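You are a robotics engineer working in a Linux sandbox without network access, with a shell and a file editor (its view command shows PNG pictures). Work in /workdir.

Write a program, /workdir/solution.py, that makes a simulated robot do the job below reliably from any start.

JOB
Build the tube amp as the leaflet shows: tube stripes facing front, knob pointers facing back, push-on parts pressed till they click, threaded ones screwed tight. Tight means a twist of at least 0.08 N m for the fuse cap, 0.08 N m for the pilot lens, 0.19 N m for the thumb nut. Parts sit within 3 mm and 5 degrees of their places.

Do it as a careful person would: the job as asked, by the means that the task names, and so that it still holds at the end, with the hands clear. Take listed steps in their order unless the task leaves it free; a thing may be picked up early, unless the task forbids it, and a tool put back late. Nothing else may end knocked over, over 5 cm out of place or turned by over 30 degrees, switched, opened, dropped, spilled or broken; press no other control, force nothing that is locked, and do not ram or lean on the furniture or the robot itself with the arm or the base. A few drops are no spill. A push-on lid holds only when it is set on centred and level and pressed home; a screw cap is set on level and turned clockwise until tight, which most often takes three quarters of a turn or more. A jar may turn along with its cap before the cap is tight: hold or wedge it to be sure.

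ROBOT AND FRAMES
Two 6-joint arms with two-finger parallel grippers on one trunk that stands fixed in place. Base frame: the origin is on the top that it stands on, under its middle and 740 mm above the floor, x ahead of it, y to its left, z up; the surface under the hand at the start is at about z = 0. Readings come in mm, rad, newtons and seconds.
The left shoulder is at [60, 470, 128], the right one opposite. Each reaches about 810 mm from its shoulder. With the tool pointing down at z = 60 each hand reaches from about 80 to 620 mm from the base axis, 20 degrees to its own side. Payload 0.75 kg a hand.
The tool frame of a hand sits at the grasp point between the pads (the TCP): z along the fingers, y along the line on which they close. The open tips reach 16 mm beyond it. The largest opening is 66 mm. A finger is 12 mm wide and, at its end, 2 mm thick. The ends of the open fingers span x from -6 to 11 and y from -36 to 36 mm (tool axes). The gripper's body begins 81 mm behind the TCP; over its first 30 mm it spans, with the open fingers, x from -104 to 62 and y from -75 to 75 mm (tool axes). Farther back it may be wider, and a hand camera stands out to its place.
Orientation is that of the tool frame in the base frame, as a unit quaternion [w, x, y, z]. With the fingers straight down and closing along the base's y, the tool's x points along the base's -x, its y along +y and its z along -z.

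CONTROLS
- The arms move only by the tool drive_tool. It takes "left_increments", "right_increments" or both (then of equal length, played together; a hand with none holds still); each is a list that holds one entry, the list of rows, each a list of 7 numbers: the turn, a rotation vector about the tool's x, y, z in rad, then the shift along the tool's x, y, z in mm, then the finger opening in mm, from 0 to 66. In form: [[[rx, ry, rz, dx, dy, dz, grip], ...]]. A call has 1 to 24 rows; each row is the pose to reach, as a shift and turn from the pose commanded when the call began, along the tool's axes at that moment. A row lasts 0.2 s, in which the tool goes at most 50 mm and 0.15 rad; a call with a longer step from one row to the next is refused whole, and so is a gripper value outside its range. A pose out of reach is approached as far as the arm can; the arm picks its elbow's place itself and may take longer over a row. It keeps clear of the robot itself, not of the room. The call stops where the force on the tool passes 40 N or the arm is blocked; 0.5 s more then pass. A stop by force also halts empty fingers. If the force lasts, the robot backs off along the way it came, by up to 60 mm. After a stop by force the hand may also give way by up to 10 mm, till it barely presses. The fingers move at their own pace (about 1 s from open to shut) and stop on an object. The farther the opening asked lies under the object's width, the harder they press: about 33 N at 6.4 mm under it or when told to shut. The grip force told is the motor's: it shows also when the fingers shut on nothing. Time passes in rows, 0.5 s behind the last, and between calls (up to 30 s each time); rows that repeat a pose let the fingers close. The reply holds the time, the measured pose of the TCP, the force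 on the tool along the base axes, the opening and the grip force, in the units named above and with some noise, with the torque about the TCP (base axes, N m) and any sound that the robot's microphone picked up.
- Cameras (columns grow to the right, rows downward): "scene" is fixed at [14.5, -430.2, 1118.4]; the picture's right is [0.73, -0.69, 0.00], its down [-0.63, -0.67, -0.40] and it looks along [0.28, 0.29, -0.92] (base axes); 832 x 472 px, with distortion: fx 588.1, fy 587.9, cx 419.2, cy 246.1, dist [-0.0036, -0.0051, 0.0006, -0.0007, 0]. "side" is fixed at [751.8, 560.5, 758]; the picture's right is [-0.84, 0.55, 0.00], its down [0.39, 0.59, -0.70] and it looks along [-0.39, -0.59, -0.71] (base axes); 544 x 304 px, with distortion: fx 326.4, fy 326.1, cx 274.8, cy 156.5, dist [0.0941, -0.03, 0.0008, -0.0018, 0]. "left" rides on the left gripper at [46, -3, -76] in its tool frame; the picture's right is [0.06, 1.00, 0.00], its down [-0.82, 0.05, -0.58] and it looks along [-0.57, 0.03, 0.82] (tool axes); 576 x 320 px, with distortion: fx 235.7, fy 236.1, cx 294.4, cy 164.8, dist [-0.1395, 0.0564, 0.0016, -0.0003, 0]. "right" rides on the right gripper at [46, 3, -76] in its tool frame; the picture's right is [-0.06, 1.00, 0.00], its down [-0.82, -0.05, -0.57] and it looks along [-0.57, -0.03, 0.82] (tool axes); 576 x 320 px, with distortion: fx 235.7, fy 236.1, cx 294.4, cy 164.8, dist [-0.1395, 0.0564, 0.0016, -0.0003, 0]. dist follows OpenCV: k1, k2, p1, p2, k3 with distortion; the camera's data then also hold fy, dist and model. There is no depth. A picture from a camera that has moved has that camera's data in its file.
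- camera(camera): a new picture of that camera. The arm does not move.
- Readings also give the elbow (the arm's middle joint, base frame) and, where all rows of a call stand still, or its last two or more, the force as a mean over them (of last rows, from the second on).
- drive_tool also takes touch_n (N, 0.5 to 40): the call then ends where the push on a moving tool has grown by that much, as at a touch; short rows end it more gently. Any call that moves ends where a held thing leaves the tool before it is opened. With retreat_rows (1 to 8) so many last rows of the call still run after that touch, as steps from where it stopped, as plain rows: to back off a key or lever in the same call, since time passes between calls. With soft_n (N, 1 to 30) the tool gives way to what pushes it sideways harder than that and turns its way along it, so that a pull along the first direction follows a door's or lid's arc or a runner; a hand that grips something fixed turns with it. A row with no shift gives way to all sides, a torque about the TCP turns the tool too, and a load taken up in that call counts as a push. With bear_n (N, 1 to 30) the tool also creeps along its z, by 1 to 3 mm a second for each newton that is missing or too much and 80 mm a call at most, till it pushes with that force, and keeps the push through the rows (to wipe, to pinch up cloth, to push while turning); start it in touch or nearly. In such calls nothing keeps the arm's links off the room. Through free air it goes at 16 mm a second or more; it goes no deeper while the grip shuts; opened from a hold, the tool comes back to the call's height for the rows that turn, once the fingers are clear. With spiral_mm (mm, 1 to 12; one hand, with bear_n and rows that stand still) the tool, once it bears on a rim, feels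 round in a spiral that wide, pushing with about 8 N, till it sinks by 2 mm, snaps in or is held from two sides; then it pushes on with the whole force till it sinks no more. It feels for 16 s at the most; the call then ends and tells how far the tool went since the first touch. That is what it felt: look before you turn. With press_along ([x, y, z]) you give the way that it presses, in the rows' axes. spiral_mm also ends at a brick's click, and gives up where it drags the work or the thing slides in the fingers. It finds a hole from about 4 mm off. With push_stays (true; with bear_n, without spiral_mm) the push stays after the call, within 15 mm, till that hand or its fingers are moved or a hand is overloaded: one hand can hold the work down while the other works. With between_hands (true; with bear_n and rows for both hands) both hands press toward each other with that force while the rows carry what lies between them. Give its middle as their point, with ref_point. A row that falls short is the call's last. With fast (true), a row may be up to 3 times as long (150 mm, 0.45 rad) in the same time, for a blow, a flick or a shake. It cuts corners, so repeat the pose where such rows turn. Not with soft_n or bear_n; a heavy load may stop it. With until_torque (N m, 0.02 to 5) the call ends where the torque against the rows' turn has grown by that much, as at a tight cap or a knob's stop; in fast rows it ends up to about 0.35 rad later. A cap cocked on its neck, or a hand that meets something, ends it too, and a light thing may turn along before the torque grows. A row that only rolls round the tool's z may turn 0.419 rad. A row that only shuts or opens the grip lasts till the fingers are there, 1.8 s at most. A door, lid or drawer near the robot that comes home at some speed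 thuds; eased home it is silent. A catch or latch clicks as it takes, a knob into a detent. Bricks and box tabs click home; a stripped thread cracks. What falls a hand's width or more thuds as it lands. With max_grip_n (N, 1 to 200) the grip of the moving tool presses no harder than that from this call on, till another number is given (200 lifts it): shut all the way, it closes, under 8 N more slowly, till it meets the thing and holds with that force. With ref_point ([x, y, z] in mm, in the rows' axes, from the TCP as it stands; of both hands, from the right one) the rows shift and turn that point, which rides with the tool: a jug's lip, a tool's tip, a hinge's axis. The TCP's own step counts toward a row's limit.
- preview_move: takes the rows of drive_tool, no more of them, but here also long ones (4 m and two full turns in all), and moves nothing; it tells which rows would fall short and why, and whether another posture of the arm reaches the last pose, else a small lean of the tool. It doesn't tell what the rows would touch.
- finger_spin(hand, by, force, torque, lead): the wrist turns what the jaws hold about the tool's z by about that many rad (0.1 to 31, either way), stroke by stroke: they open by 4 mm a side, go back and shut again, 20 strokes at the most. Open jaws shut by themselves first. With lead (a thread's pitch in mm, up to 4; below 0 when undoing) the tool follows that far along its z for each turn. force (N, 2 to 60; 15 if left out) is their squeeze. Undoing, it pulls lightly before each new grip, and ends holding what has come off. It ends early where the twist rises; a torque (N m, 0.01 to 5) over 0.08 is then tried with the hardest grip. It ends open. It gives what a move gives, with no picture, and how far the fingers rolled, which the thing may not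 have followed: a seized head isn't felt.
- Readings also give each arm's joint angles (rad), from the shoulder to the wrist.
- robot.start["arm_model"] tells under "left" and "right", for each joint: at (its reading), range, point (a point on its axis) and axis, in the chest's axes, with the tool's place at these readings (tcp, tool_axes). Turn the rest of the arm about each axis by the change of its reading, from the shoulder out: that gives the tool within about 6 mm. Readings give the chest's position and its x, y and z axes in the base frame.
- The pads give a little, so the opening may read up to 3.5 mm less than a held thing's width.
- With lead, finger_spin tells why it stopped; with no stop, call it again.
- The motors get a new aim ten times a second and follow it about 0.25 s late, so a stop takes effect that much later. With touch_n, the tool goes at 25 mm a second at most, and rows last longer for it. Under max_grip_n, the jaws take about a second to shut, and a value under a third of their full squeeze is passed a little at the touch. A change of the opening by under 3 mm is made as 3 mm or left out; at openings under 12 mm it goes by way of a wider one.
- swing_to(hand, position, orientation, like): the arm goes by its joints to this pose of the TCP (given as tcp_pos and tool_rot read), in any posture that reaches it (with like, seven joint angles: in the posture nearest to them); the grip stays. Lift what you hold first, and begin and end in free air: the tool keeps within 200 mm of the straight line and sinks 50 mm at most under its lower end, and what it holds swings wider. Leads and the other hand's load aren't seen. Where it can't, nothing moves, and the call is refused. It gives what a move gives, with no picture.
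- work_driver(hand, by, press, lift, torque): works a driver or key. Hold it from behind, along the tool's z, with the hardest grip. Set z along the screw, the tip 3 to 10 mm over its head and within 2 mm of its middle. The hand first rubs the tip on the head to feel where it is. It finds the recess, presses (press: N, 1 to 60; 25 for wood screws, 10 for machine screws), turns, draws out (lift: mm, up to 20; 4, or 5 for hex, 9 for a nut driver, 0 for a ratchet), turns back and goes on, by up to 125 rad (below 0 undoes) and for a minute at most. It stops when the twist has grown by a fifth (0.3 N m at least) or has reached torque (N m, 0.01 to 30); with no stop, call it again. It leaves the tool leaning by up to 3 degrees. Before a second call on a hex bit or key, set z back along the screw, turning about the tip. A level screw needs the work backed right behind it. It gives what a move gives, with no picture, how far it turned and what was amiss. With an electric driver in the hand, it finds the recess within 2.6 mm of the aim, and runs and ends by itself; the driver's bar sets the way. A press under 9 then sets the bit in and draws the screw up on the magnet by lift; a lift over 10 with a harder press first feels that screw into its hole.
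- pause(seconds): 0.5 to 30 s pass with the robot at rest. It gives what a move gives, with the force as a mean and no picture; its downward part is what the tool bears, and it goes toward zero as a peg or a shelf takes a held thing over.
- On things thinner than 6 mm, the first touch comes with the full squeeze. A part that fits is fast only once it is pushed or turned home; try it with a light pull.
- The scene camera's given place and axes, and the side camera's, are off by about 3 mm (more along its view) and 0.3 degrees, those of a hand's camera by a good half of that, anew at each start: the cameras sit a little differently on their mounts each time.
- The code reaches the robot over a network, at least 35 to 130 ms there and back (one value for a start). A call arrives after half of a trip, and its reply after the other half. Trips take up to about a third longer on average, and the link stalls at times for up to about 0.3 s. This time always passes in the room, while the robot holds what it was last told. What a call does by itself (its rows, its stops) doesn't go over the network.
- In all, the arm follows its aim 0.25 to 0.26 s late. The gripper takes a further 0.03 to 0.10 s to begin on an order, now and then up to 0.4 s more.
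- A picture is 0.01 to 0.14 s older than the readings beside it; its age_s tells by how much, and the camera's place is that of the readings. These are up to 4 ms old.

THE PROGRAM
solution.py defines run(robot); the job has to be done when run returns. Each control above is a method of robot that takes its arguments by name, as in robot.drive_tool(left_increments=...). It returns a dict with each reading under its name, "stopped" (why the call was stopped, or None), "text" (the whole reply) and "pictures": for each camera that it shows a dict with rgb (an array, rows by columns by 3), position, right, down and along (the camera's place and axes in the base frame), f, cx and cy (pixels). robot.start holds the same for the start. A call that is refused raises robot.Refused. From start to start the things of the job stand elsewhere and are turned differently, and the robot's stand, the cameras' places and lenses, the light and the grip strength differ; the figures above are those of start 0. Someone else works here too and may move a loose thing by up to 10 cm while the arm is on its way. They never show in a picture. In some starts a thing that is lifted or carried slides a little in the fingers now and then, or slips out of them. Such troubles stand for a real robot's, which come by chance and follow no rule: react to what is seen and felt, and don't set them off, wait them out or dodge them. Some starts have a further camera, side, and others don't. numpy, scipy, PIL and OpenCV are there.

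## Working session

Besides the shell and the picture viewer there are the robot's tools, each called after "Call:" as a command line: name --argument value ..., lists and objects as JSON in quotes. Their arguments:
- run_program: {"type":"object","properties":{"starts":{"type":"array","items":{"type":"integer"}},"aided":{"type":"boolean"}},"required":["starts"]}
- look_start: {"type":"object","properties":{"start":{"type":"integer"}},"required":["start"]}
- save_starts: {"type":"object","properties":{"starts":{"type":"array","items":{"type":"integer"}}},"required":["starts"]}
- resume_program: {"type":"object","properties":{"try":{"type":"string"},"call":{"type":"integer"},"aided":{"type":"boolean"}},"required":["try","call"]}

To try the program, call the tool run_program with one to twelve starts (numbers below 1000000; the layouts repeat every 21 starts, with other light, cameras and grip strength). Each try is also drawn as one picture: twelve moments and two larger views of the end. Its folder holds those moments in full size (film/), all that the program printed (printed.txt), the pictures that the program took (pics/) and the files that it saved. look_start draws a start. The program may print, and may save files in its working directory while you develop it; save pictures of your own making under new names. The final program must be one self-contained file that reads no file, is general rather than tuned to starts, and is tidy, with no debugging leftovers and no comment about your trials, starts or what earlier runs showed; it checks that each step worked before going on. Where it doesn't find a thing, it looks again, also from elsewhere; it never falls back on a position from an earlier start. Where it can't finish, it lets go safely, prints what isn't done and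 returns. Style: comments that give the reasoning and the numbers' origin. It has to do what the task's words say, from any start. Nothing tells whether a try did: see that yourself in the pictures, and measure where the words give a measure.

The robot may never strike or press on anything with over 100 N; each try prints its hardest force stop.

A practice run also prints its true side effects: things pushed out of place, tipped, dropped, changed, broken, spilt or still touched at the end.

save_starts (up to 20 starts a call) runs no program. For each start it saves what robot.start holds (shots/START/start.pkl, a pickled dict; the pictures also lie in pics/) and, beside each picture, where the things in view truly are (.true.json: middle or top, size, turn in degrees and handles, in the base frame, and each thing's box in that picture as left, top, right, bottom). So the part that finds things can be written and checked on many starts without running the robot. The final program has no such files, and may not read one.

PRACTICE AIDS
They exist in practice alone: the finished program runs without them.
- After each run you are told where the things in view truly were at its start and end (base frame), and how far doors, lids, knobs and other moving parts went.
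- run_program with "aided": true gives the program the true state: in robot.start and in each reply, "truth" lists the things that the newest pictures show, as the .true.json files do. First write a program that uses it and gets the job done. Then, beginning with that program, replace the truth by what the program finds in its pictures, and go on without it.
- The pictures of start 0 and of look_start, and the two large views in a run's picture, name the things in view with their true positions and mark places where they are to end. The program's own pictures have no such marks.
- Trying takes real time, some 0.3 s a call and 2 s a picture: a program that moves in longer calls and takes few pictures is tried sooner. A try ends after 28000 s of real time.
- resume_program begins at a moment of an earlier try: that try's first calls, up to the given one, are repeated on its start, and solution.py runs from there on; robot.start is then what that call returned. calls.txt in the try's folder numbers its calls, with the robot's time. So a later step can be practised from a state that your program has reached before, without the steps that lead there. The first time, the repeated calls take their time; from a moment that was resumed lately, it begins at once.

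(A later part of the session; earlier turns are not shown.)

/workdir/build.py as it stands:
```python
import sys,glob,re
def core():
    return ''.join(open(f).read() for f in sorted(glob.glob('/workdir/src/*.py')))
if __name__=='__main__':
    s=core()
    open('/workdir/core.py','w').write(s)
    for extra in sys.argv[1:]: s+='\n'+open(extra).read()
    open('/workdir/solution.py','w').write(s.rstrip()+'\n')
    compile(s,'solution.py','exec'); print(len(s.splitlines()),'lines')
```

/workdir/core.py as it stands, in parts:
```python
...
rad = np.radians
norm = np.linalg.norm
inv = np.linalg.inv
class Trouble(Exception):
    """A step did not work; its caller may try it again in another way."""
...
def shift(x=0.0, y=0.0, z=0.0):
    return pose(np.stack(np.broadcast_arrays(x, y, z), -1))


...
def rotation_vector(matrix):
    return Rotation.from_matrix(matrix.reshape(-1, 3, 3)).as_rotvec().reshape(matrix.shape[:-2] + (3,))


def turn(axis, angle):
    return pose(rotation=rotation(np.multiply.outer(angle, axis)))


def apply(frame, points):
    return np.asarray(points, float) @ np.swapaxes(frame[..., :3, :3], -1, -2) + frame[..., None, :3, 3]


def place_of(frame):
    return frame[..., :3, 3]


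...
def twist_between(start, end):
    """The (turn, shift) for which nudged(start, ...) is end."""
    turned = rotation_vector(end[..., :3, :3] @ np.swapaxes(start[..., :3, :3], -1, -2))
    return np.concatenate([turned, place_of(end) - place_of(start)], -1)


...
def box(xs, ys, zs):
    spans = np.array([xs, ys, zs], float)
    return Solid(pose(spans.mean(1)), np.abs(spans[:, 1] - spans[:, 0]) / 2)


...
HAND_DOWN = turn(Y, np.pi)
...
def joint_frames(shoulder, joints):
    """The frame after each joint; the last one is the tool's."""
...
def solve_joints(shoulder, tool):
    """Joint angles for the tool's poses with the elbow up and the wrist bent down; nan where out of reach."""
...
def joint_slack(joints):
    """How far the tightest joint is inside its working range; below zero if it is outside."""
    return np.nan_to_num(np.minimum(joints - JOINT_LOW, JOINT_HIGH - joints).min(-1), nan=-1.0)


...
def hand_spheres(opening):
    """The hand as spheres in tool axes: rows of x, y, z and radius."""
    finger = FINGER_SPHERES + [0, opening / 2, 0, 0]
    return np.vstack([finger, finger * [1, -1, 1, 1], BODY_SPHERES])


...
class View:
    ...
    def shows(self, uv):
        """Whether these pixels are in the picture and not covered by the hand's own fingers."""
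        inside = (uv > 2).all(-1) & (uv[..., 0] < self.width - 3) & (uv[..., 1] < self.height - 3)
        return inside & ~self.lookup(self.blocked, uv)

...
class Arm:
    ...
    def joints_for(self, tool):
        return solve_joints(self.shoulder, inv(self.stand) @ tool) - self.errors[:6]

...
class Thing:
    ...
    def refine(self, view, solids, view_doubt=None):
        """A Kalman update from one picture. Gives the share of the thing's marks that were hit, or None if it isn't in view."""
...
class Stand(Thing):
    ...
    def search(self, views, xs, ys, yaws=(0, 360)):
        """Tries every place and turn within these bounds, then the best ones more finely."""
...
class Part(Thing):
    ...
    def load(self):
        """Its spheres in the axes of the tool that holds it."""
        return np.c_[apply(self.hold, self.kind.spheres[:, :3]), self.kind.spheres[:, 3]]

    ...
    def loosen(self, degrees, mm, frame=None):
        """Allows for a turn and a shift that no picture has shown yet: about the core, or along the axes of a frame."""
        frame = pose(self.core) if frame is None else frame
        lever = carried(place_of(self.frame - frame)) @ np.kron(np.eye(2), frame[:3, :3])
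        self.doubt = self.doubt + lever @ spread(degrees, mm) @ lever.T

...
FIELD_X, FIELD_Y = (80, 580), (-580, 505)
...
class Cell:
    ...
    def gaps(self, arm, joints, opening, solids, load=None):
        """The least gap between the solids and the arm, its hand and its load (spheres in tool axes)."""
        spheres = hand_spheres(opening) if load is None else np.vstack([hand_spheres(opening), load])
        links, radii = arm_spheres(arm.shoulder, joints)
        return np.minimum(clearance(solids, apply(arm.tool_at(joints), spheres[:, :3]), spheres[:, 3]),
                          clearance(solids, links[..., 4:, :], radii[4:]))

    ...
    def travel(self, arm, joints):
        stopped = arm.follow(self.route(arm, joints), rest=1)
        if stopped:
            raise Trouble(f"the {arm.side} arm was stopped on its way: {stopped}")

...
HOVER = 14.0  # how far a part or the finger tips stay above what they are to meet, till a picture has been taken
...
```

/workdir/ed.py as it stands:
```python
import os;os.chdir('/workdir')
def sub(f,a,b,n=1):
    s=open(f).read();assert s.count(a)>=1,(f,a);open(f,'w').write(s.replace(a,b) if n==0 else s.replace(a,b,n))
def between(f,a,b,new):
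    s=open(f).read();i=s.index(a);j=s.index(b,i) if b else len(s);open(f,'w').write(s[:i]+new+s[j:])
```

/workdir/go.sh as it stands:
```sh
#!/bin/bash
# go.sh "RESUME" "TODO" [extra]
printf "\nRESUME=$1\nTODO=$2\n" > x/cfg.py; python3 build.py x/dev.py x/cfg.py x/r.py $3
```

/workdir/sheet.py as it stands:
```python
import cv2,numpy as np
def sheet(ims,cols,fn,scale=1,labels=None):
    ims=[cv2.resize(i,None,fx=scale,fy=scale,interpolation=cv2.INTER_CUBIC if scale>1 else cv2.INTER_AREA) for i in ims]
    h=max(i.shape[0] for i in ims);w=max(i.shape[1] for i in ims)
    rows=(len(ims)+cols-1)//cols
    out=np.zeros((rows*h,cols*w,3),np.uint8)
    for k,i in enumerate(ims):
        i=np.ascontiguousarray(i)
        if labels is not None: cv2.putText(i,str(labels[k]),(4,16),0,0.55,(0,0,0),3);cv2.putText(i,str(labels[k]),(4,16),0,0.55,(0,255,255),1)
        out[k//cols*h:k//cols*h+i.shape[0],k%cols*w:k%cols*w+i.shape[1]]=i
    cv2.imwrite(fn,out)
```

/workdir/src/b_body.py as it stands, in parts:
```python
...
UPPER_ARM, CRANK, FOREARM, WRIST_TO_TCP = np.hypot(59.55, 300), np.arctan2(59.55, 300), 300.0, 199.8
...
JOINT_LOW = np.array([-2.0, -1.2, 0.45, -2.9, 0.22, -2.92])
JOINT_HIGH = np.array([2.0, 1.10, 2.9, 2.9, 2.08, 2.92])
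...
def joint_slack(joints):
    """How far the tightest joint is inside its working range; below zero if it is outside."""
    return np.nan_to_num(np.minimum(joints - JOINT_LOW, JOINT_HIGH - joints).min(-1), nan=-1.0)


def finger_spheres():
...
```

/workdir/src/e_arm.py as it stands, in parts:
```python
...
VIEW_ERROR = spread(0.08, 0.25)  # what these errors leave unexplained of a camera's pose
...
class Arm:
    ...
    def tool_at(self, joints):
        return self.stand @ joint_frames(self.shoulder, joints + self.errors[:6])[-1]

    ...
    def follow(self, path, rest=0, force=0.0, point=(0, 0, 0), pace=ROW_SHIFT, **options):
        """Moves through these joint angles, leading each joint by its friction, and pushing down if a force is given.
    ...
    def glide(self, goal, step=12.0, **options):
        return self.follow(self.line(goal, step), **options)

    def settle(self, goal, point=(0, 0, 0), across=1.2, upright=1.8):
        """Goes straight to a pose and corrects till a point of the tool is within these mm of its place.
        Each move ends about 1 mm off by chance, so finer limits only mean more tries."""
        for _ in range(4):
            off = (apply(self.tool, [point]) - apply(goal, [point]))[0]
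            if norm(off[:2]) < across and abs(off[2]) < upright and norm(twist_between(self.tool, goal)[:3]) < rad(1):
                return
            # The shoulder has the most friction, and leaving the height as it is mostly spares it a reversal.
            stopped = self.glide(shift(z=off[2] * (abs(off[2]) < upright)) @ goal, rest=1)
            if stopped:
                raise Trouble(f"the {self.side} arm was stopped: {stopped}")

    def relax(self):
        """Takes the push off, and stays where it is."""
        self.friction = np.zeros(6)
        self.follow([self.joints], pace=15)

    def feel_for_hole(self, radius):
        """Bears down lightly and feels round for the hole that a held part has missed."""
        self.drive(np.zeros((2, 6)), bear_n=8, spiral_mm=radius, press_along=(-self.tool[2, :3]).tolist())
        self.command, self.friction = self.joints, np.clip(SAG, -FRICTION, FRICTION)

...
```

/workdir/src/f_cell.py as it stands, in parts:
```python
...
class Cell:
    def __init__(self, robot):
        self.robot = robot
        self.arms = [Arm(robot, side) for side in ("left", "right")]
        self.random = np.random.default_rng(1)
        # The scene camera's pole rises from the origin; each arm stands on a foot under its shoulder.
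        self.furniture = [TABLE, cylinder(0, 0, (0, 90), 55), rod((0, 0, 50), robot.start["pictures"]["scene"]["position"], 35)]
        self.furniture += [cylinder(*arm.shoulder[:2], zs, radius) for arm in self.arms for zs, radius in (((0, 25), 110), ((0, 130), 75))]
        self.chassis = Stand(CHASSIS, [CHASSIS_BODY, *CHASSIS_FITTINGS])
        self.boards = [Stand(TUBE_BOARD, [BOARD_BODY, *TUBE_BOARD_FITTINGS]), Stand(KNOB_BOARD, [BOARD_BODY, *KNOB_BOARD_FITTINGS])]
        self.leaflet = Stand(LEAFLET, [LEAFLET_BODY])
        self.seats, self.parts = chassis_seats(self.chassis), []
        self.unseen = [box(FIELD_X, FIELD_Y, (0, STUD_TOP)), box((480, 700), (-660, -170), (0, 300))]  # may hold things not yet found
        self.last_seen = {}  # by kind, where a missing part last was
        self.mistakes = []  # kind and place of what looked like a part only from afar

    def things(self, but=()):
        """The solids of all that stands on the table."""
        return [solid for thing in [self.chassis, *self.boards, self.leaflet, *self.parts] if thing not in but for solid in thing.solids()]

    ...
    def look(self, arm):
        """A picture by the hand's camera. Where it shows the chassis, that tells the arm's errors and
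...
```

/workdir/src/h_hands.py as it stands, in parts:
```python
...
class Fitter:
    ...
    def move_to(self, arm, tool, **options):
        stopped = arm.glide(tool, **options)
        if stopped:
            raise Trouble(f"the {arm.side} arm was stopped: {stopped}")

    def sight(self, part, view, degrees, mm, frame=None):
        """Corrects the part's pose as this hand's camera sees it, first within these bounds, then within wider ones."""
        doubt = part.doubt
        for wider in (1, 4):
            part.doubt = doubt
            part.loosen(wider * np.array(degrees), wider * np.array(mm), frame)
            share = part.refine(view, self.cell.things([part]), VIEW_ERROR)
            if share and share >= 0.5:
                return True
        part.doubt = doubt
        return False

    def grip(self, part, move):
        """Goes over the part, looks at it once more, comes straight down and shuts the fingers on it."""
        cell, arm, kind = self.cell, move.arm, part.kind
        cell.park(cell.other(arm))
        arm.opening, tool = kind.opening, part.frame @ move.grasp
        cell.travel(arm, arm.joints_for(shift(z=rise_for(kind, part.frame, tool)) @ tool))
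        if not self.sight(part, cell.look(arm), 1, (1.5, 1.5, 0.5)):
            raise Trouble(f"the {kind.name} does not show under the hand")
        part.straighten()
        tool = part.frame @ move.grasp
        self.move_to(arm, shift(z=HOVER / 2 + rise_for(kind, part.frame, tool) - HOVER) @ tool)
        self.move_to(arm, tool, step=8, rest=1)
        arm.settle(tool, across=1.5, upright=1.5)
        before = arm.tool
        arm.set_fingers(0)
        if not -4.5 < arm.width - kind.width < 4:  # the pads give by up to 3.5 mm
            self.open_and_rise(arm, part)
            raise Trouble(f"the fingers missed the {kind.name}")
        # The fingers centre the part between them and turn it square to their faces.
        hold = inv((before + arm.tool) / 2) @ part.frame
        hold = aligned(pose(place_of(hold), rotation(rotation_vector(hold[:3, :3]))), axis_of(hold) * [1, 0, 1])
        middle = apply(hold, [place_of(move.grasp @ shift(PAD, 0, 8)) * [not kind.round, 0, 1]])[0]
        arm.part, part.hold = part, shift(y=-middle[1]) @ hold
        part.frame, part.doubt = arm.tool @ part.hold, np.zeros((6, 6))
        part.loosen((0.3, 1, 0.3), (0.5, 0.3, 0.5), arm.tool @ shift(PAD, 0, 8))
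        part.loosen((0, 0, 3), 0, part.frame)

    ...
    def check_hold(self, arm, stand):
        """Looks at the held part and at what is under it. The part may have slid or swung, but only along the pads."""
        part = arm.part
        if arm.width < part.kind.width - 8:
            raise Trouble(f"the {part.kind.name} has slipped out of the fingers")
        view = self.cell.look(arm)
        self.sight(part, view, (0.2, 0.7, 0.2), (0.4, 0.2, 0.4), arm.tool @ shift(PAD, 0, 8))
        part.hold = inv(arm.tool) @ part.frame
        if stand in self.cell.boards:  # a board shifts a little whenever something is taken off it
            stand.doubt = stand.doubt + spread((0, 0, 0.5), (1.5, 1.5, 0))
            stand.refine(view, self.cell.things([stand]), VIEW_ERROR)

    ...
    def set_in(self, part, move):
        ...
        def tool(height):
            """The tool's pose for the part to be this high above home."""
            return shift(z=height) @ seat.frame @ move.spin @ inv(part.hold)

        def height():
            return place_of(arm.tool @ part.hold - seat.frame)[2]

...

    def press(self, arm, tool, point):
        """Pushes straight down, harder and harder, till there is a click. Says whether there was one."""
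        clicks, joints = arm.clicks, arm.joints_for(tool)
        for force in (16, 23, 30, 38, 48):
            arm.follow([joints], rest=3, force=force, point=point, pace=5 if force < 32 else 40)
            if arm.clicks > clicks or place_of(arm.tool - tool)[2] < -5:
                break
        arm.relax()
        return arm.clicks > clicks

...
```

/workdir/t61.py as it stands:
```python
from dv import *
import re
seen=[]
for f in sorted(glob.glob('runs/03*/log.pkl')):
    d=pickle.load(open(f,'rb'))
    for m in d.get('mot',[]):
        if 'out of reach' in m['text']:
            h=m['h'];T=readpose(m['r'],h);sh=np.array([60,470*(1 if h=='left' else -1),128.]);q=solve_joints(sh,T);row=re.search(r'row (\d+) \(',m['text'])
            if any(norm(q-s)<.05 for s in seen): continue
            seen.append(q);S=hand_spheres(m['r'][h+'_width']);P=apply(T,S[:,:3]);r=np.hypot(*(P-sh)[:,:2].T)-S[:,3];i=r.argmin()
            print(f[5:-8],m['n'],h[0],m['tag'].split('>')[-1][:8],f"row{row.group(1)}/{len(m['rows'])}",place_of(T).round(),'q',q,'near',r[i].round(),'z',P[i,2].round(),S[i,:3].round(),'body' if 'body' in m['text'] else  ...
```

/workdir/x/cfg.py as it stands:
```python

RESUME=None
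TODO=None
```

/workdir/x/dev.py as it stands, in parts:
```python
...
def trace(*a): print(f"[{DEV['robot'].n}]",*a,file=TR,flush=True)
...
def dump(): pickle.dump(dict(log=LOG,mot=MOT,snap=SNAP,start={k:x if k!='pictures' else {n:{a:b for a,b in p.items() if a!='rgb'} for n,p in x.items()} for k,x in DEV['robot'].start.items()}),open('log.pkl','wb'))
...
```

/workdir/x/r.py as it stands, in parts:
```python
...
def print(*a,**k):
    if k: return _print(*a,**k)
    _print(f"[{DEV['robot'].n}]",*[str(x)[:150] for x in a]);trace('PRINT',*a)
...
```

```bash
cd /workdir && python3 t61.py | cut -c1-170; grep -h "out of reach" runs/033_start5/trace.txt | head -3 | cut -c1-600
```

```text
031_start15 105 r travel row12/13 [ 168. -462.  164.] q [-1.15 -0.94  2.6   0.55  1.77  1.08] near 2.0 z 227.0 [-22. -60. -95.] body 18.0
032_start1 117 r travel row14/15 [ 135. -438.  188.] q [ 1.27 -0.52  2.41 -0.35  2.01 -0.55] near 39.0 z 214.0 [ 12.  43. -21.] body 31.0
032_start1 490 l set_fing row1/1 [376. -29. 102.] q [-1.    0.66  1.04 -0.01  1.12  0.14] near 491.0 z 291.0 [   0.    0. -200.] posture 0.0
032_start15 707 l travel row17/18 [167. 263.  64.] q [-0.27 -0.14  2.81 -1.32  1.09 -0.04] near 108.0 z 96.0 [ 11.  60. -95.] body 10.0
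032_start16 803 l travel row11/20 [153. 286. 661.] q [-0.3  -0.64  1.12 -0.89  1.3   0.88] near -27.0 z 670.0 [   0.    0. -200.] posture 11.0
032_start4 278 l travel row8/9 [135. 378. 181.] q [ 0.52 -0.82  2.61 -0.67  1.9  -0.77] near 10.0 z 244.0 [ 11.  60. -95.] body 7.0
032_start6 652 r travel row16/20 [ 122. -510.  418.] q [ 2.68 -0.84  1.56  0.14  2.86  3.13] near -36.0 z 576.0 [   0.    0. -175.] posture 15.0
033_start5 812 r travel row11/14 [  91. -329.   58.] q [ 1.76 -0.19  2.52 -0.3   1.3   1.86] near 102.0 z 159.0 [ 11. -60. -95.] body 2.0
033_start5 814 r travel row7/13 [ 101. -337.   71.] q [ 1.47 -0.41  2.56 -0.14  1.25  1.09] near 92.0 z 179.0 [ 11. -60. -95.] body 5.0
033_start5 816 r move_to row5/5 [ 118. -335.   41.] q [ 1.17 -0.48  2.7  -0.01  0.96  0.38] near 90.0 z 127.0 [ 49.   0. -85.] body 7.0
033_start5 962 r travel row11/20 [ 113. -350.   86.] q [ 1.07 -0.09  2.36  0.05  1.58  0.13] near 113.0 z 81.0 [  7. -19.  15.] body 2.0
033_start5 968 r move_to row1/1 [ 118. -333.   45.] q [ 0.91 -0.34  2.61  0.22  1.09 -2.55] near 90.0 z 142.0 [-22.  60. -95.] body 12.0
033_start5 986 r travel row17/19 [ 118. -338.   46.] q [ 1.38 -0.37  2.62 -0.18  1.09  2.1 ] near 78.0 z 150.0 [-22. -60. -95.] body 0.0
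033_start7 147 r travel row20/20 [ 209. -510.  507.] q [-1.29 -0.71  1.31  0.8   1.97  0.09] near -21.0 z 643.0 [   0.    0. -200.] posture 16.0
033_start7 148 r travel row1/20 [ 204. -510.  507.] q [-1.63 -0.72  1.31  1.03  2.11 -0.05] near -22.0 z 643.0 [   0.    0. -200.] posture 17.0
033_start7 149 r travel row2/7 [ 201. -514.  526.] q [-1.8  -0.66  1.19  1.15  2.2  -0.19] near -23.0 z 661.0 [   0.    0. -200.] posture 19.0
033_start9 284 r move_to row3/5 [  86. -245.   32.] q [ 1.08 -0.32  2.74  0.81  0.6   1.47] near 120.0 z 105.0 [-22. -60. -95.] body 7.0
[812]     r look_from_best>travel 14  t1661 p[-127.3 -330.5   57.9] w56.2 F[-0.9  7.9 -0.7] Tz0.03/-0.11 right hand out of reach, approached as far as the arm can: row 11 (row 11: the arm would meet the robot's body; short by 2.0 mm and 0.07 rad)
[814]     r grip>travel 13  t1664 p[-112.3 -337.9   71.6] w35.2 F[0.7 7.1 0.1] Tz0.02/-0.04 right hand out of reach, approached as far as the arm can: row 7 (row 7: the arm would meet the robot's body; short by 5.0 mm and 0.07 rad)
[816]     r grip>move_to 5  t1666 p[ -96.1 -334.2   41.3] w35.2 F[0.3 2.6 4.6] Tz0.01/-0.01 right hand out of reach, approached as far as the arm can: row 5 (row 5: the arm would meet the robot's body; short by 7.0 mm and 0.052 rad)
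```

```bash
cd /workdir && cat > x/prev.py <<'E'

def run(robot):
    import pickle
    cell=Cell(robot);arm=cell.arms[1];rng=np.random.default_rng(0);out=[]
    cell.unseen=[box(FIELD_X,FIELD_Y,(0,200))]
    cell.travel(arm,arm.joints_for(shift(250,-330,260)@HAND_DOWN))
    T0=joint_frames(arm.shoulder,arm.joints)[-1]
    while len(out)<700:
        T=shift(rng.uniform(60,330),rng.uniform(-620,-60),rng.uniform(10,120) if rng.random()<.8 else rng.uniform(120,300))@turn(Z,rng.uniform(0,6.28))@turn(Y,rng.uniform(0,1.1))@turn(Z,rng.uniform(0,6.28))@HAND_DOWN
        q=solve_joints(arm.shoulder,T)
        if joint_slack(q)<0 or np.abs(q-arm.joints).max()>2.2: continue
        if cell.gaps(arm,q,36,cell.furniture)<0 or q[2]<2.2 and rng.random()<.8: continue
        P=inv(T0)@joint_frames(arm.shoulder,np.linspace(arm.joints,q,5)[1:])[-1]
        rows=np.c_[rotation_vector(P[:,:3,:3]),place_of(P),np.full(4,36.)]
        try: t=robot.preview_move(right_increments=[rows.tolist()])['text']
        except robot.Refused as e: t='REFUSED '+str(e)
        out.append((q,T,t))
    pickle.dump(out,open('prev.pkl','wb'))
    print(out[0][2][:500])
E
python3 build.py x/prev.py
```

```text
2170 lines
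```

Call:
run_program --starts '[0]' --aided true

```text
start 0: the program ran to its end; ended at 40 s after 701 calls; force stops 0; side effects: none; picture: runs/034_start0/film.png
truly, at the start (base frame, mm): amp chassis middle [307.0, -47.0, 90.0], turned 5.0 degrees; tube guard middle [351.0, -458.0, 24.0], turned -1.0 degrees; small tube middle [244.0, 307.0, 38.0], turned -90.0 degrees; tube shield middle [435.0, 213.0, 23.0], turned -47.0 degrees; small tube middle [244.0, 245.0, 38.0], turned -90.0 degrees; tube shield middle [427.0, 325.0, 23.0], turned 166.0 degrees; small tube middle [244.0, 183.0, 38.0], turned -90.0 degrees; tube shield middle [372.0, 183.0, 39.0], turned -90.0 degrees; power tube middle [308.0, 245.0, 56.0], turned -65.0 degrees; power tube middle [308.0, 183.0, 56.0], turned -125.0 degrees; rectifier tube middle [308.0, 307.0, 52.0], turned -75.0 degrees; filter capacitor middle [398.0, 279.0, 22.0], turned 79.0 degrees; filter capacitor middle [432.0, 157.0, 22.0], turned 144.0 degrees; amp knob middle [257.0, -329.0, 17.0], turned -141.0 degrees; amp knob middle [317.0, -330.0, 17.0], turned -61.0 degrees; amp knob middle [377.0, -330.0, 17.0], turned -21.0 degrees
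truly, at the end (base frame, mm): amp chassis middle [307.0, -47.0, 90.0], turned 5.0 degrees; tube guard middle [351.0, -458.0, 24.0], turned -1.0 degrees; small tube middle [244.0, 307.0, 38.0], turned -90.0 degrees; tube shield middle [435.0, 213.0, 23.0], turned -47.0 degrees; small tube middle [244.0, 245.0, 38.0], turned -90.0 degrees; tube shield middle [427.0, 325.0, 23.0], turned 166.0 degrees; small tube middle [244.0, 183.0, 38.0], turned -90.0 degrees; tube shield middle [372.0, 183.0, 39.0], turned -90.0 degrees; power tube middle [308.0, 245.0, 56.0], turned -65.0 degrees; power tube middle [308.0, 183.0, 56.0], turned -125.0 degrees; rectifier tube middle [308.0, 307.0, 52.0], turned -75.0 degrees; filter capacitor middle [398.0, 279.0, 22.0], turned 79.0 degrees; filter capacitor middle [432.0, 157.0, 22.0], turned 144.0 degrees; amp knob middle [257.0, -329.0, 17.0], turned -141.0 degrees; amp knob middle [317.0, -330.0, 17.0], turned -61.0 degrees; amp knob middle [377.0, -330.0, 17.0], turned -21.0 degrees
every row is in reach
```

```bash
cd /workdir && cat > t65.py <<'E'
from dv import *
import re,collections
o=pickle.load(open('runs/034_start0/prev.pkl','rb'))
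print(collections.Counter(re.sub(r'[\d.]+','#',t)[:150] for q,T,t in o).most_common(8))
sh=np.array([60,-470,128.]);Q=np.array([q for q,T,t in o]);T=np.array([T for q,T,t in o]);bad=np.array([bool(re.search(r"row 4[^;]*body|rows? .*4.*body",t)) for q,T,t in o]);print(bad.sum())
S=hand_spheres(36);P=apply(T,S[:,:3])
def report(name,d):
    print(name,'bad',np.percentile(d[bad],[0,10,50,90,100]).round(),'good',np.percentile(d[~bad],[0,1,3,10,50]).round())
report('axis',(np.hypot(*np.moveaxis((P-sh)[...,:2],-1,0))-S[:,3]).min(1))
report('point',(norm(P-sh,axis=-1)-S[:,3]).min(1))
report('elbow',-100*Q[:,2]);report('x',(P[...,0]-S[:,3]).min(1));report('pole',(np.hypot(P[...,0],P[...,1])-S[:,3]).min(1))
F=joint_frames(sh,Q)
def seg(P,a,b):
    d=(b-a)[:,None];t=np.clip(((P-a[:,None])*d).sum(-1)/(d*d).sum(-1),0,1);return norm(P-a[:,None]-t[...,None]*d,axis=-1)
report('upper',(seg(P,place_of(F[1]),place_of(F[2]))-S[:,3]).min(1))
report('tcp',np.hypot(*(place_of(T)-sh)[:,:2].T))
W=place_of(F[4]);report('wrist',np.hypot(*(W-sh)[:,:2].T))
E
python3 t65.py
```

```text
[('every row is in reach', 609), ("right hand would fall short: row # (row #: the arm would meet the robot's body; short by # mm and # rad; no clear posture reaches the last pose from h", 63), ('right hand would fall short: row # (row #: joint # at its end (# is at the shoulder); short by # mm and # rad; another posture of the arm reaches the ', 22), ("right hand would fall short: row # (row #: the arm would meet the robot's body; short by # mm and # rad; another posture of the arm reaches the last p", 3), ("right hand would fall short: row #, # (row #: the arm would meet the robot's body; short by # mm and # rad; no clear posture reaches the last pose fro", 2), ('right hand would fall short: row #, # (row #: joint #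 at its end (# is at the shoulder); short by # mm and # rad; no clear posture reaches the last po', 1)]
68
axis bad [-12.  47.  80. 106. 125.] good [ -6.  22.  47.  81. 154.]
point bad [ 23.  63.  86. 113. 161.] good [ 48.  73.  82. 104. 166.]
elbow bad [-290. -278. -264. -244. -225.] good [-289. -278. -274. -264. -238.]
x bad [-59.  20.  92. 143. 170.] good [-49. -32.  -7.  27. 139.]
pole bad [175. 259. 414. 532. 598.] good [ 41.  84. 120. 168. 337.]
upper bad [ 22.  63.  84. 112. 136.] good [ 46.  70.  81. 102. 159.]
tcp bad [ 55. 115. 141. 184. 264.] good [ 56.  98. 118. 153. 235.]
wrist bad [ 58. 118. 171. 260. 312.] good [ 31.  80. 105. 143. 237.]
```

```bash
cd /workdir && cat >> t65.py <<'E'
ok=np.array([t.startswith('every') for q,T_,t in o])|bad
print('---')
import itertools
n=len(Q);one=np.ones((n,1))
bodies={'base':(one*[60,-470,0],one*[60,-470,128]),'upper':(place_of(F[1]),place_of(F[2])),'uppercrank':(place_of(F[1]),apply(F[1],[[0,0,300]])[:,0]),'beam':(one*[60,-470,128],one*[0,0,128]),'beam0':(one*[60,-470,0],one*[60,0,0]),'pole':(one*[0,0,0],one*[0,0,400]),'foot':(one*[60,-470,0],one*[60,-470,1])}
rows=[]
for bn,(a,b) in bodies.items():
    for x in (-90,-45,0,45):
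        for z0,z1 in itertools.combinations_with_replacement((16,0,-40,-80,-120,-160,-200),2):
          for w in (0,40,70):
            pts=np.array([(x,y,z) for z in np.linspace(z0,z1,5) for y in (-w,0,w)],float)
            d=seg(apply(T,pts),a,b).min(1)
            th=np.arange(40,260,3.);e=((d[ok,None]<th)!=bad[ok,None]).sum(0);rows.append((e.min(),bn,x,z0,z1,w,th[e.argmin()]))
for r in sorted(rows)[:12]: print(r)
E
python3 t65.py | sed -n '/---/,$p'
```

```text
---
(np.int64(22), 'foot', 0, -40, -120, 40, np.float64(166.0))
(np.int64(22), 'foot', 0, -40, -80, 40, np.float64(166.0))
(np.int64(23), 'foot', 0, -40, -200, 40, np.float64(166.0))
(np.int64(23), 'foot', 0, -40, -160, 40, np.float64(166.0))
(np.int64(23), 'foot', 0, -40, -40, 40, np.float64(166.0))
(np.int64(27), 'foot', 0, -40, -200, 0, np.float64(187.0))
(np.int64(27), 'foot', 0, -40, -160, 0, np.float64(187.0))
(np.int64(27), 'foot', 0, -40, -120, 0, np.float64(187.0))
(np.int64(27), 'foot', 0, -40, -80, 0, np.float64(187.0))
(np.int64(27), 'foot', 0, -40, -40, 0, np.float64(187.0))
(np.int64(30), 'foot', 0, -80, -200, 0, np.float64(208.0))
(np.int64(30), 'foot', 0, -80, -160, 0, np.float64(208.0))
```

```bash
cd /workdir && cat >> t65.py <<'E'
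print('+++')
rng=np.random.default_rng(0)
for name,sel in (('all',S[:,2]<99),('z<-30',S[:,2]<-30),('fing',(S[:,2]>-80)),('nobracket',S[:,0]>-40)):
    best=None
    for it in range(1500):
        c=np.array([60,-470,0.])+rng.normal(0,50,3) if it<500 else best[1]+rng.normal(0,10,3)
        d=(norm(P[:,sel]-c,axis=-1)-S[sel,3]).min(1);th=np.arange(40,260,2.);e=((d[ok,None]<th)!=bad[ok,None]).sum(0)
        if best is None or e.min()<=best[0]: best=(e.min(),c,th[e.argmin()],d)
    print(name,best[:3]);report('',best[3])
E
python3 t65.py | sed -n '/+++/,$p'
```

```text
+++
all (np.int64(19), array([  67.04, -475.66,   31.04]), np.float64(122.0))
 bad [ 75.  96. 111. 122. 163.] good [ 95. 114. 123. 136. 195.]
z<-30 (np.int64(19), array([  47.98, -482.41,    0.77]), np.float64(156.0))
 bad [114. 127. 145. 166. 215.] good [127. 146. 160. 171. 228.]
fing (np.int64(26), array([  70.1 , -472.58,   48.41]), np.float64(112.0))
 bad [ 68.  91. 109. 126. 178.] good [ 92. 111. 119. 135. 198.]
nobracket (np.int64(22), array([  65.77, -475.27,   28.99]), np.float64(124.0))
 bad [ 77.  98. 114. 130. 165.] good [ 96. 116. 127. 139. 198.]
```

```bash
cd /workdir && cat > /tmp/e.py <<'E'
import sys;sys.path.insert(0,'/workdir')
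from ed import *
H='src/h_hands.py'
between(H,'    def sight(','    def grip(','''    def sight(self, part, view, degrees, mm, frame=None):
        """Corrects the part's pose as this hand's camera sees it, within these bounds. One picture leaves much
        open, so wider bounds are taken only where they fit clearly better. Says whether the part shows."""
        before, fits = (part.frame, part.doubt), []
        for wider, handicap in ((1, 0), (5, 0.15)):
            part.frame, part.doubt = before
            part.loosen(wider * np.array(degrees), wider * np.array(mm), frame)
            share = part.refine(view, self.cell.things([part]), VIEW_ERROR)
            if share and share >= 0.5:
                fits.append((share - handicap, part.frame, part.doubt))
        part.frame, part.doubt = max(fits, key=lambda found: found[0])[1:] if fits else before
        return bool(fits)

''')
sub(H,'''        view = self.cell.look(arm)
        self.sight(part, view, (0.2, 0.7, 0.2)''','''        view = self.cell.look(arm)
        part.loosen((0, 0, 1.5 * part.kind.marked), 0, part.frame)
        self.sight(part, view, (0.2, 0.7, 0.2)''')
between(H,'        def height():','    def press(self','''        def offset():
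            return place_of(arm.tool @ part.hold - seat.frame)

        def sink(edge, level, leeway):
            """Bears down lightly at the height of an edge. If the part then stays above the level, it feels round for
            the hole, unless the hand has strayed so far that aiming anew is better. Says whether it got below."""
            arm.follow([arm.joints_for(tool(min(offset()[2], edge) - 1))], rest=2, force=6, point=point, pace=5)
            if offset()[2] > level and norm(offset()[:2]) < leeway:
                arm.feel_for_hole(int(leeway))
            return offset()[2] < level

        def lower(leeway):
            """Goes past each rim and on to the bottom. Says whether the part got there."""
            for rim, goal in zip(seat.rims, [rim + 3 for rim in seat.rims[1:]] + [seat.play]):
                arm.settle(tool(rim + 3), point, 2, 2)
                self.check_hold(arm, seat.stand)
                arm.settle(tool(rim + 3), point)
                # First only a little way in, so that the part bears lightly if it meets the rim.
                self.move_to(arm, tool(max(rim - 5, goal)), step=1.5, rest=1)
                inside = max(rim - 3.5, goal + 1.5)  # the chamfers let it sink by up to 2.6 mm beside the hole
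                if offset()[2] > inside and not sink(rim - 1.5, inside, leeway):
                    return False
                if offset()[2] > goal + 1:
                    self.move_to(arm, tool(goal), step=3, rest=1)
            return sink(goal, min(inside, goal + 3), leeway + 1)

        cell.travel(arm, arm.joints_for(tool(seat.depth + HOVER)))
        self.check_hold(arm, seat.stand)
        if not seat.depth:
            self.move_to(arm, tool(4), step=6)
            self.move_to(arm, tool(-1.5), step=2, rest=1)
            return
        point = place_of(part.hold)
        for leeway in (2.3, 2.8, 3.3, 4):
            if lower(leeway):
                return
            arm.relax()
            self.move_to(arm, shift(z=seat.depth + 5 - offset()[2]) @ arm.tool, step=4)
            part.loosen((0, 0, 2), (0, 0, 2), part.frame)  # the rim may have pushed it up between the fingers
        raise Trouble(f"the {part.kind.name} does not go into its place")

''')
A='src/e_arm.py'
between(A,'        for _ in range(4):\n            off =','    def relax','''        def miss():
            return (apply(self.tool, [point]) - apply(goal, [point]))[0]

        for _ in range(4):
            off = miss()
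            if norm(off[:2]) < across and abs(off[2]) < upright and norm(twist_between(self.tool, goal)[:3]) < rad(1):
                return
            # The shoulder has the most friction, and leaving the height as it is mostly spares it a reversal.
            stopped = self.glide(shift(z=off[2] * (abs(off[2]) < upright)) @ goal, rest=1)
            if stopped:
                raise Trouble(f"the {self.side} arm was stopped: {stopped}")
        if norm(miss()[:2]) > 4.5 or abs(miss()[2]) > 7:
            raise Trouble(f"the {self.side} arm does not get to its place")

''')
sub('src/b_body.py','''    """How far the tightest joint is inside its working range; below zero if it is outside."""
    return np.nan_to_num(np.minimum(joints - JOINT_LOW, JOINT_HIGH - joints).min(-1), nan=-1.0)''',
'''    """How far the tightest joint is inside its working range; below zero if it is outside.
    The wrist also keeps 50 mm off the waist's axis, over which the arm would whirl round."""
    out = UPPER_ARM * np.sin(joints[..., 1] + CRANK) + FOREARM * np.sin(joints[..., 1] + joints[..., 2])
    return np.nan_to_num(np.minimum(np.minimum(joints - JOINT_LOW, JOINT_HIGH - joints).min(-1), (out - 50) / 200), nan=-1.0)''')
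C='src/f_cell.py'
sub(C,"each arm stands on a foot under its shoulder.","each arm stands on a foot under its shoulder.\n        # The feet are taken as wide as the robot itself keeps its hands off them.")
sub(C,"(((0, 25), 110), ((0, 130), 75))","(((0, 90), 120), ((0, 130), 92))")
sub(C,'''        if stopped:
            raise Trouble(f"the {arm.side} arm was stopped on its way: {stopped}")
''','''        if stopped or norm(place_of(arm.tool - arm.tool_at(joints))) > 30:
            raise Trouble(f"the {arm.side} arm was stopped on its way: {stopped or 'out of reach'}")
''')
E
python3 /tmp/e.py && python3 build.py && cat fake.py | head -40 && python3 - <<'E'
import pickle,glob,numpy as np,sys
sys.path.insert(0,'/workdir')
from dv import *
# how far do settles and travels end from their goals (old runs)? count settles that used all 4 moves
import re
for f in sorted(glob.glob('runs/033*/trace.txt')):
    s=[l for l in open(f)];n=0;k=0
    for a,b,c,d in zip(s,s[1:],s[2:],s[3:]): n+=all('>settle' in x for x in(a,b,c,d))
    print(f[5:-10],n,end='; ')
E
```

```text
2166 lines
# kinematic dry run of the whole job on surveyed layouts: catches crashes, reach and route failures
import sys,time,pickle,traceback,core
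from core import *
import t34
class Fake:
    class Refused(Exception): pass
    def __init__(s,n,c):
        s.start=pickle.load(open(f'shots/{n}/start.pkl','rb'));s.n=0;s.pics=0;s.rows=0;s.r=dict(s.start);s.cmd={};s.strokes=0
    def sync(s,a):
        q=s.cmd[a.side]+SAG;q=q-np.clip(q-s.q[a.side],-FRICTION,FRICTION);s.q[a.side]=q;T=joint_frames(a.shoulder,q)[-1]
        s.r[a.side+'_tcp_pos']=place_of(T);x=Rotation.from_matrix(T[:3,:3]).as_quat();s.r[a.side+'_tool_rot']=[x[3],*x[:3]]
    def drive_tool(s,**k):
        s.n+=1;h='left' if 'left_increments' in k else 'right';a=s.job.cell.arms[h=='right'];R=np.array(k[h+'_increments'][0]);s.rows+=len(R);assert 1<=len(R)<=24
        P=np.concatenate([[np.eye(4)],pose(R[:,3:6],rotation(R[:,:3]))]);d=twist_between(P[:-1],P[1:]);assert norm(d[:,:3],axis=1).max()<=.15 and norm(d[:,3:],axis=1).max()<=50
        s.cmd[h]=solve_joints(a.shoulder,joint_frames(a.shoulder,s.cmd[h])[-1]@P[-1]);assert np.isfinite(s.cmd[h]).all()
        fr=[f.name for f in traceback.extract_stack()];s.r['stopped']=None;s.r['text']=''
        if 'stroke' in fr and 'until_torque' in k:
            s.strokes+=1
            if s.strokes>4: s.r["stopped"]="torque";s.cmd[h]=s.q[h]
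        if 'press_on_top' in fr and 'press' in fr: s.r['text']='heard: snap'
        elif 'press' in fr: pass
        elif not(k.get('until_torque') and s.r['stopped']): s.sync(a)
        s.r[h+'_width']=R[-1,6] if R[-1,6]>0 else s.kind.width-1
        return dict(s.r)
    def pause(s,seconds): return dict(s.r)
    def camera(s,camera):
        s.pics+=1;p=dict(s.start['pictures'][camera])
        if camera!='scene':
            a=s.job.cell.arms[camera=='right'];T=joint_frames(a.shoulder,s.q[camera])[-1]@a.nominal_mount;p.update(position=place_of(T),right=T[:3,0],down=T[:3,1],along=T[:3,2])
        return dict(pictures={camera:p},text="")
def fake(n):
    c=t34.load23(n,k=0) if n in(0,5,8,10) else t34.load22(n);r=Fake(n,c);j=Job(r);r.job=j;e=j.cell;e.unseen=[];e.parts=c.parts
    for a,b in zip(e.arms,c.arms): a.errors=b.errors;a.doubt=a.doubt*1e-4
    for a,b in zip((e.chassis,*e.boards,e.leaflet),(c.chassis,*c.boards,c.leaflet)): a.frame=b.frame;a.doubt=spread(.1,.3)
    r.cmd={a.side:a.command for a in e.arms};r.q={a.side:a.joints for a in e.arms};return j,r
core.fit=lambda view,shape,prior,cov,solids=():Fit(prior,np.eye(6),100,.9)
core.seek=lambda kind,views,places,weights,solids,guesses,random:[(.7,g) for g in guesses]
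def fm(p,views,solids):
    if not p.__dict__.get('spun'): p.spun=True;p.frame=p.frame@turn(Z,np.random.uniform(0,7))
    p.shape=Marked(p.kind.shape);return .7
033_start10 7; 033_start11 1; 033_start2 5; 033_start4 0; 033_start5 14; 033_start7 0; 033_start8 0; 033_start9 13; 
```

```bash
cd /workdir && timeout 560 python3 fake.py 0 2>&1 | tail -5 | cut -c1-250 & cd /workdir && timeout 560 python3 fake.py 12 2>&1 | tail -5 | cut -c1-250; wait
```

```text
0
   50s calls 657 rows 5126 pics 148
12
   54s calls 681 rows 5299 pics 150
```

```bash
cd /workdir
./go.sh None None
```

```text
2310 lines
```

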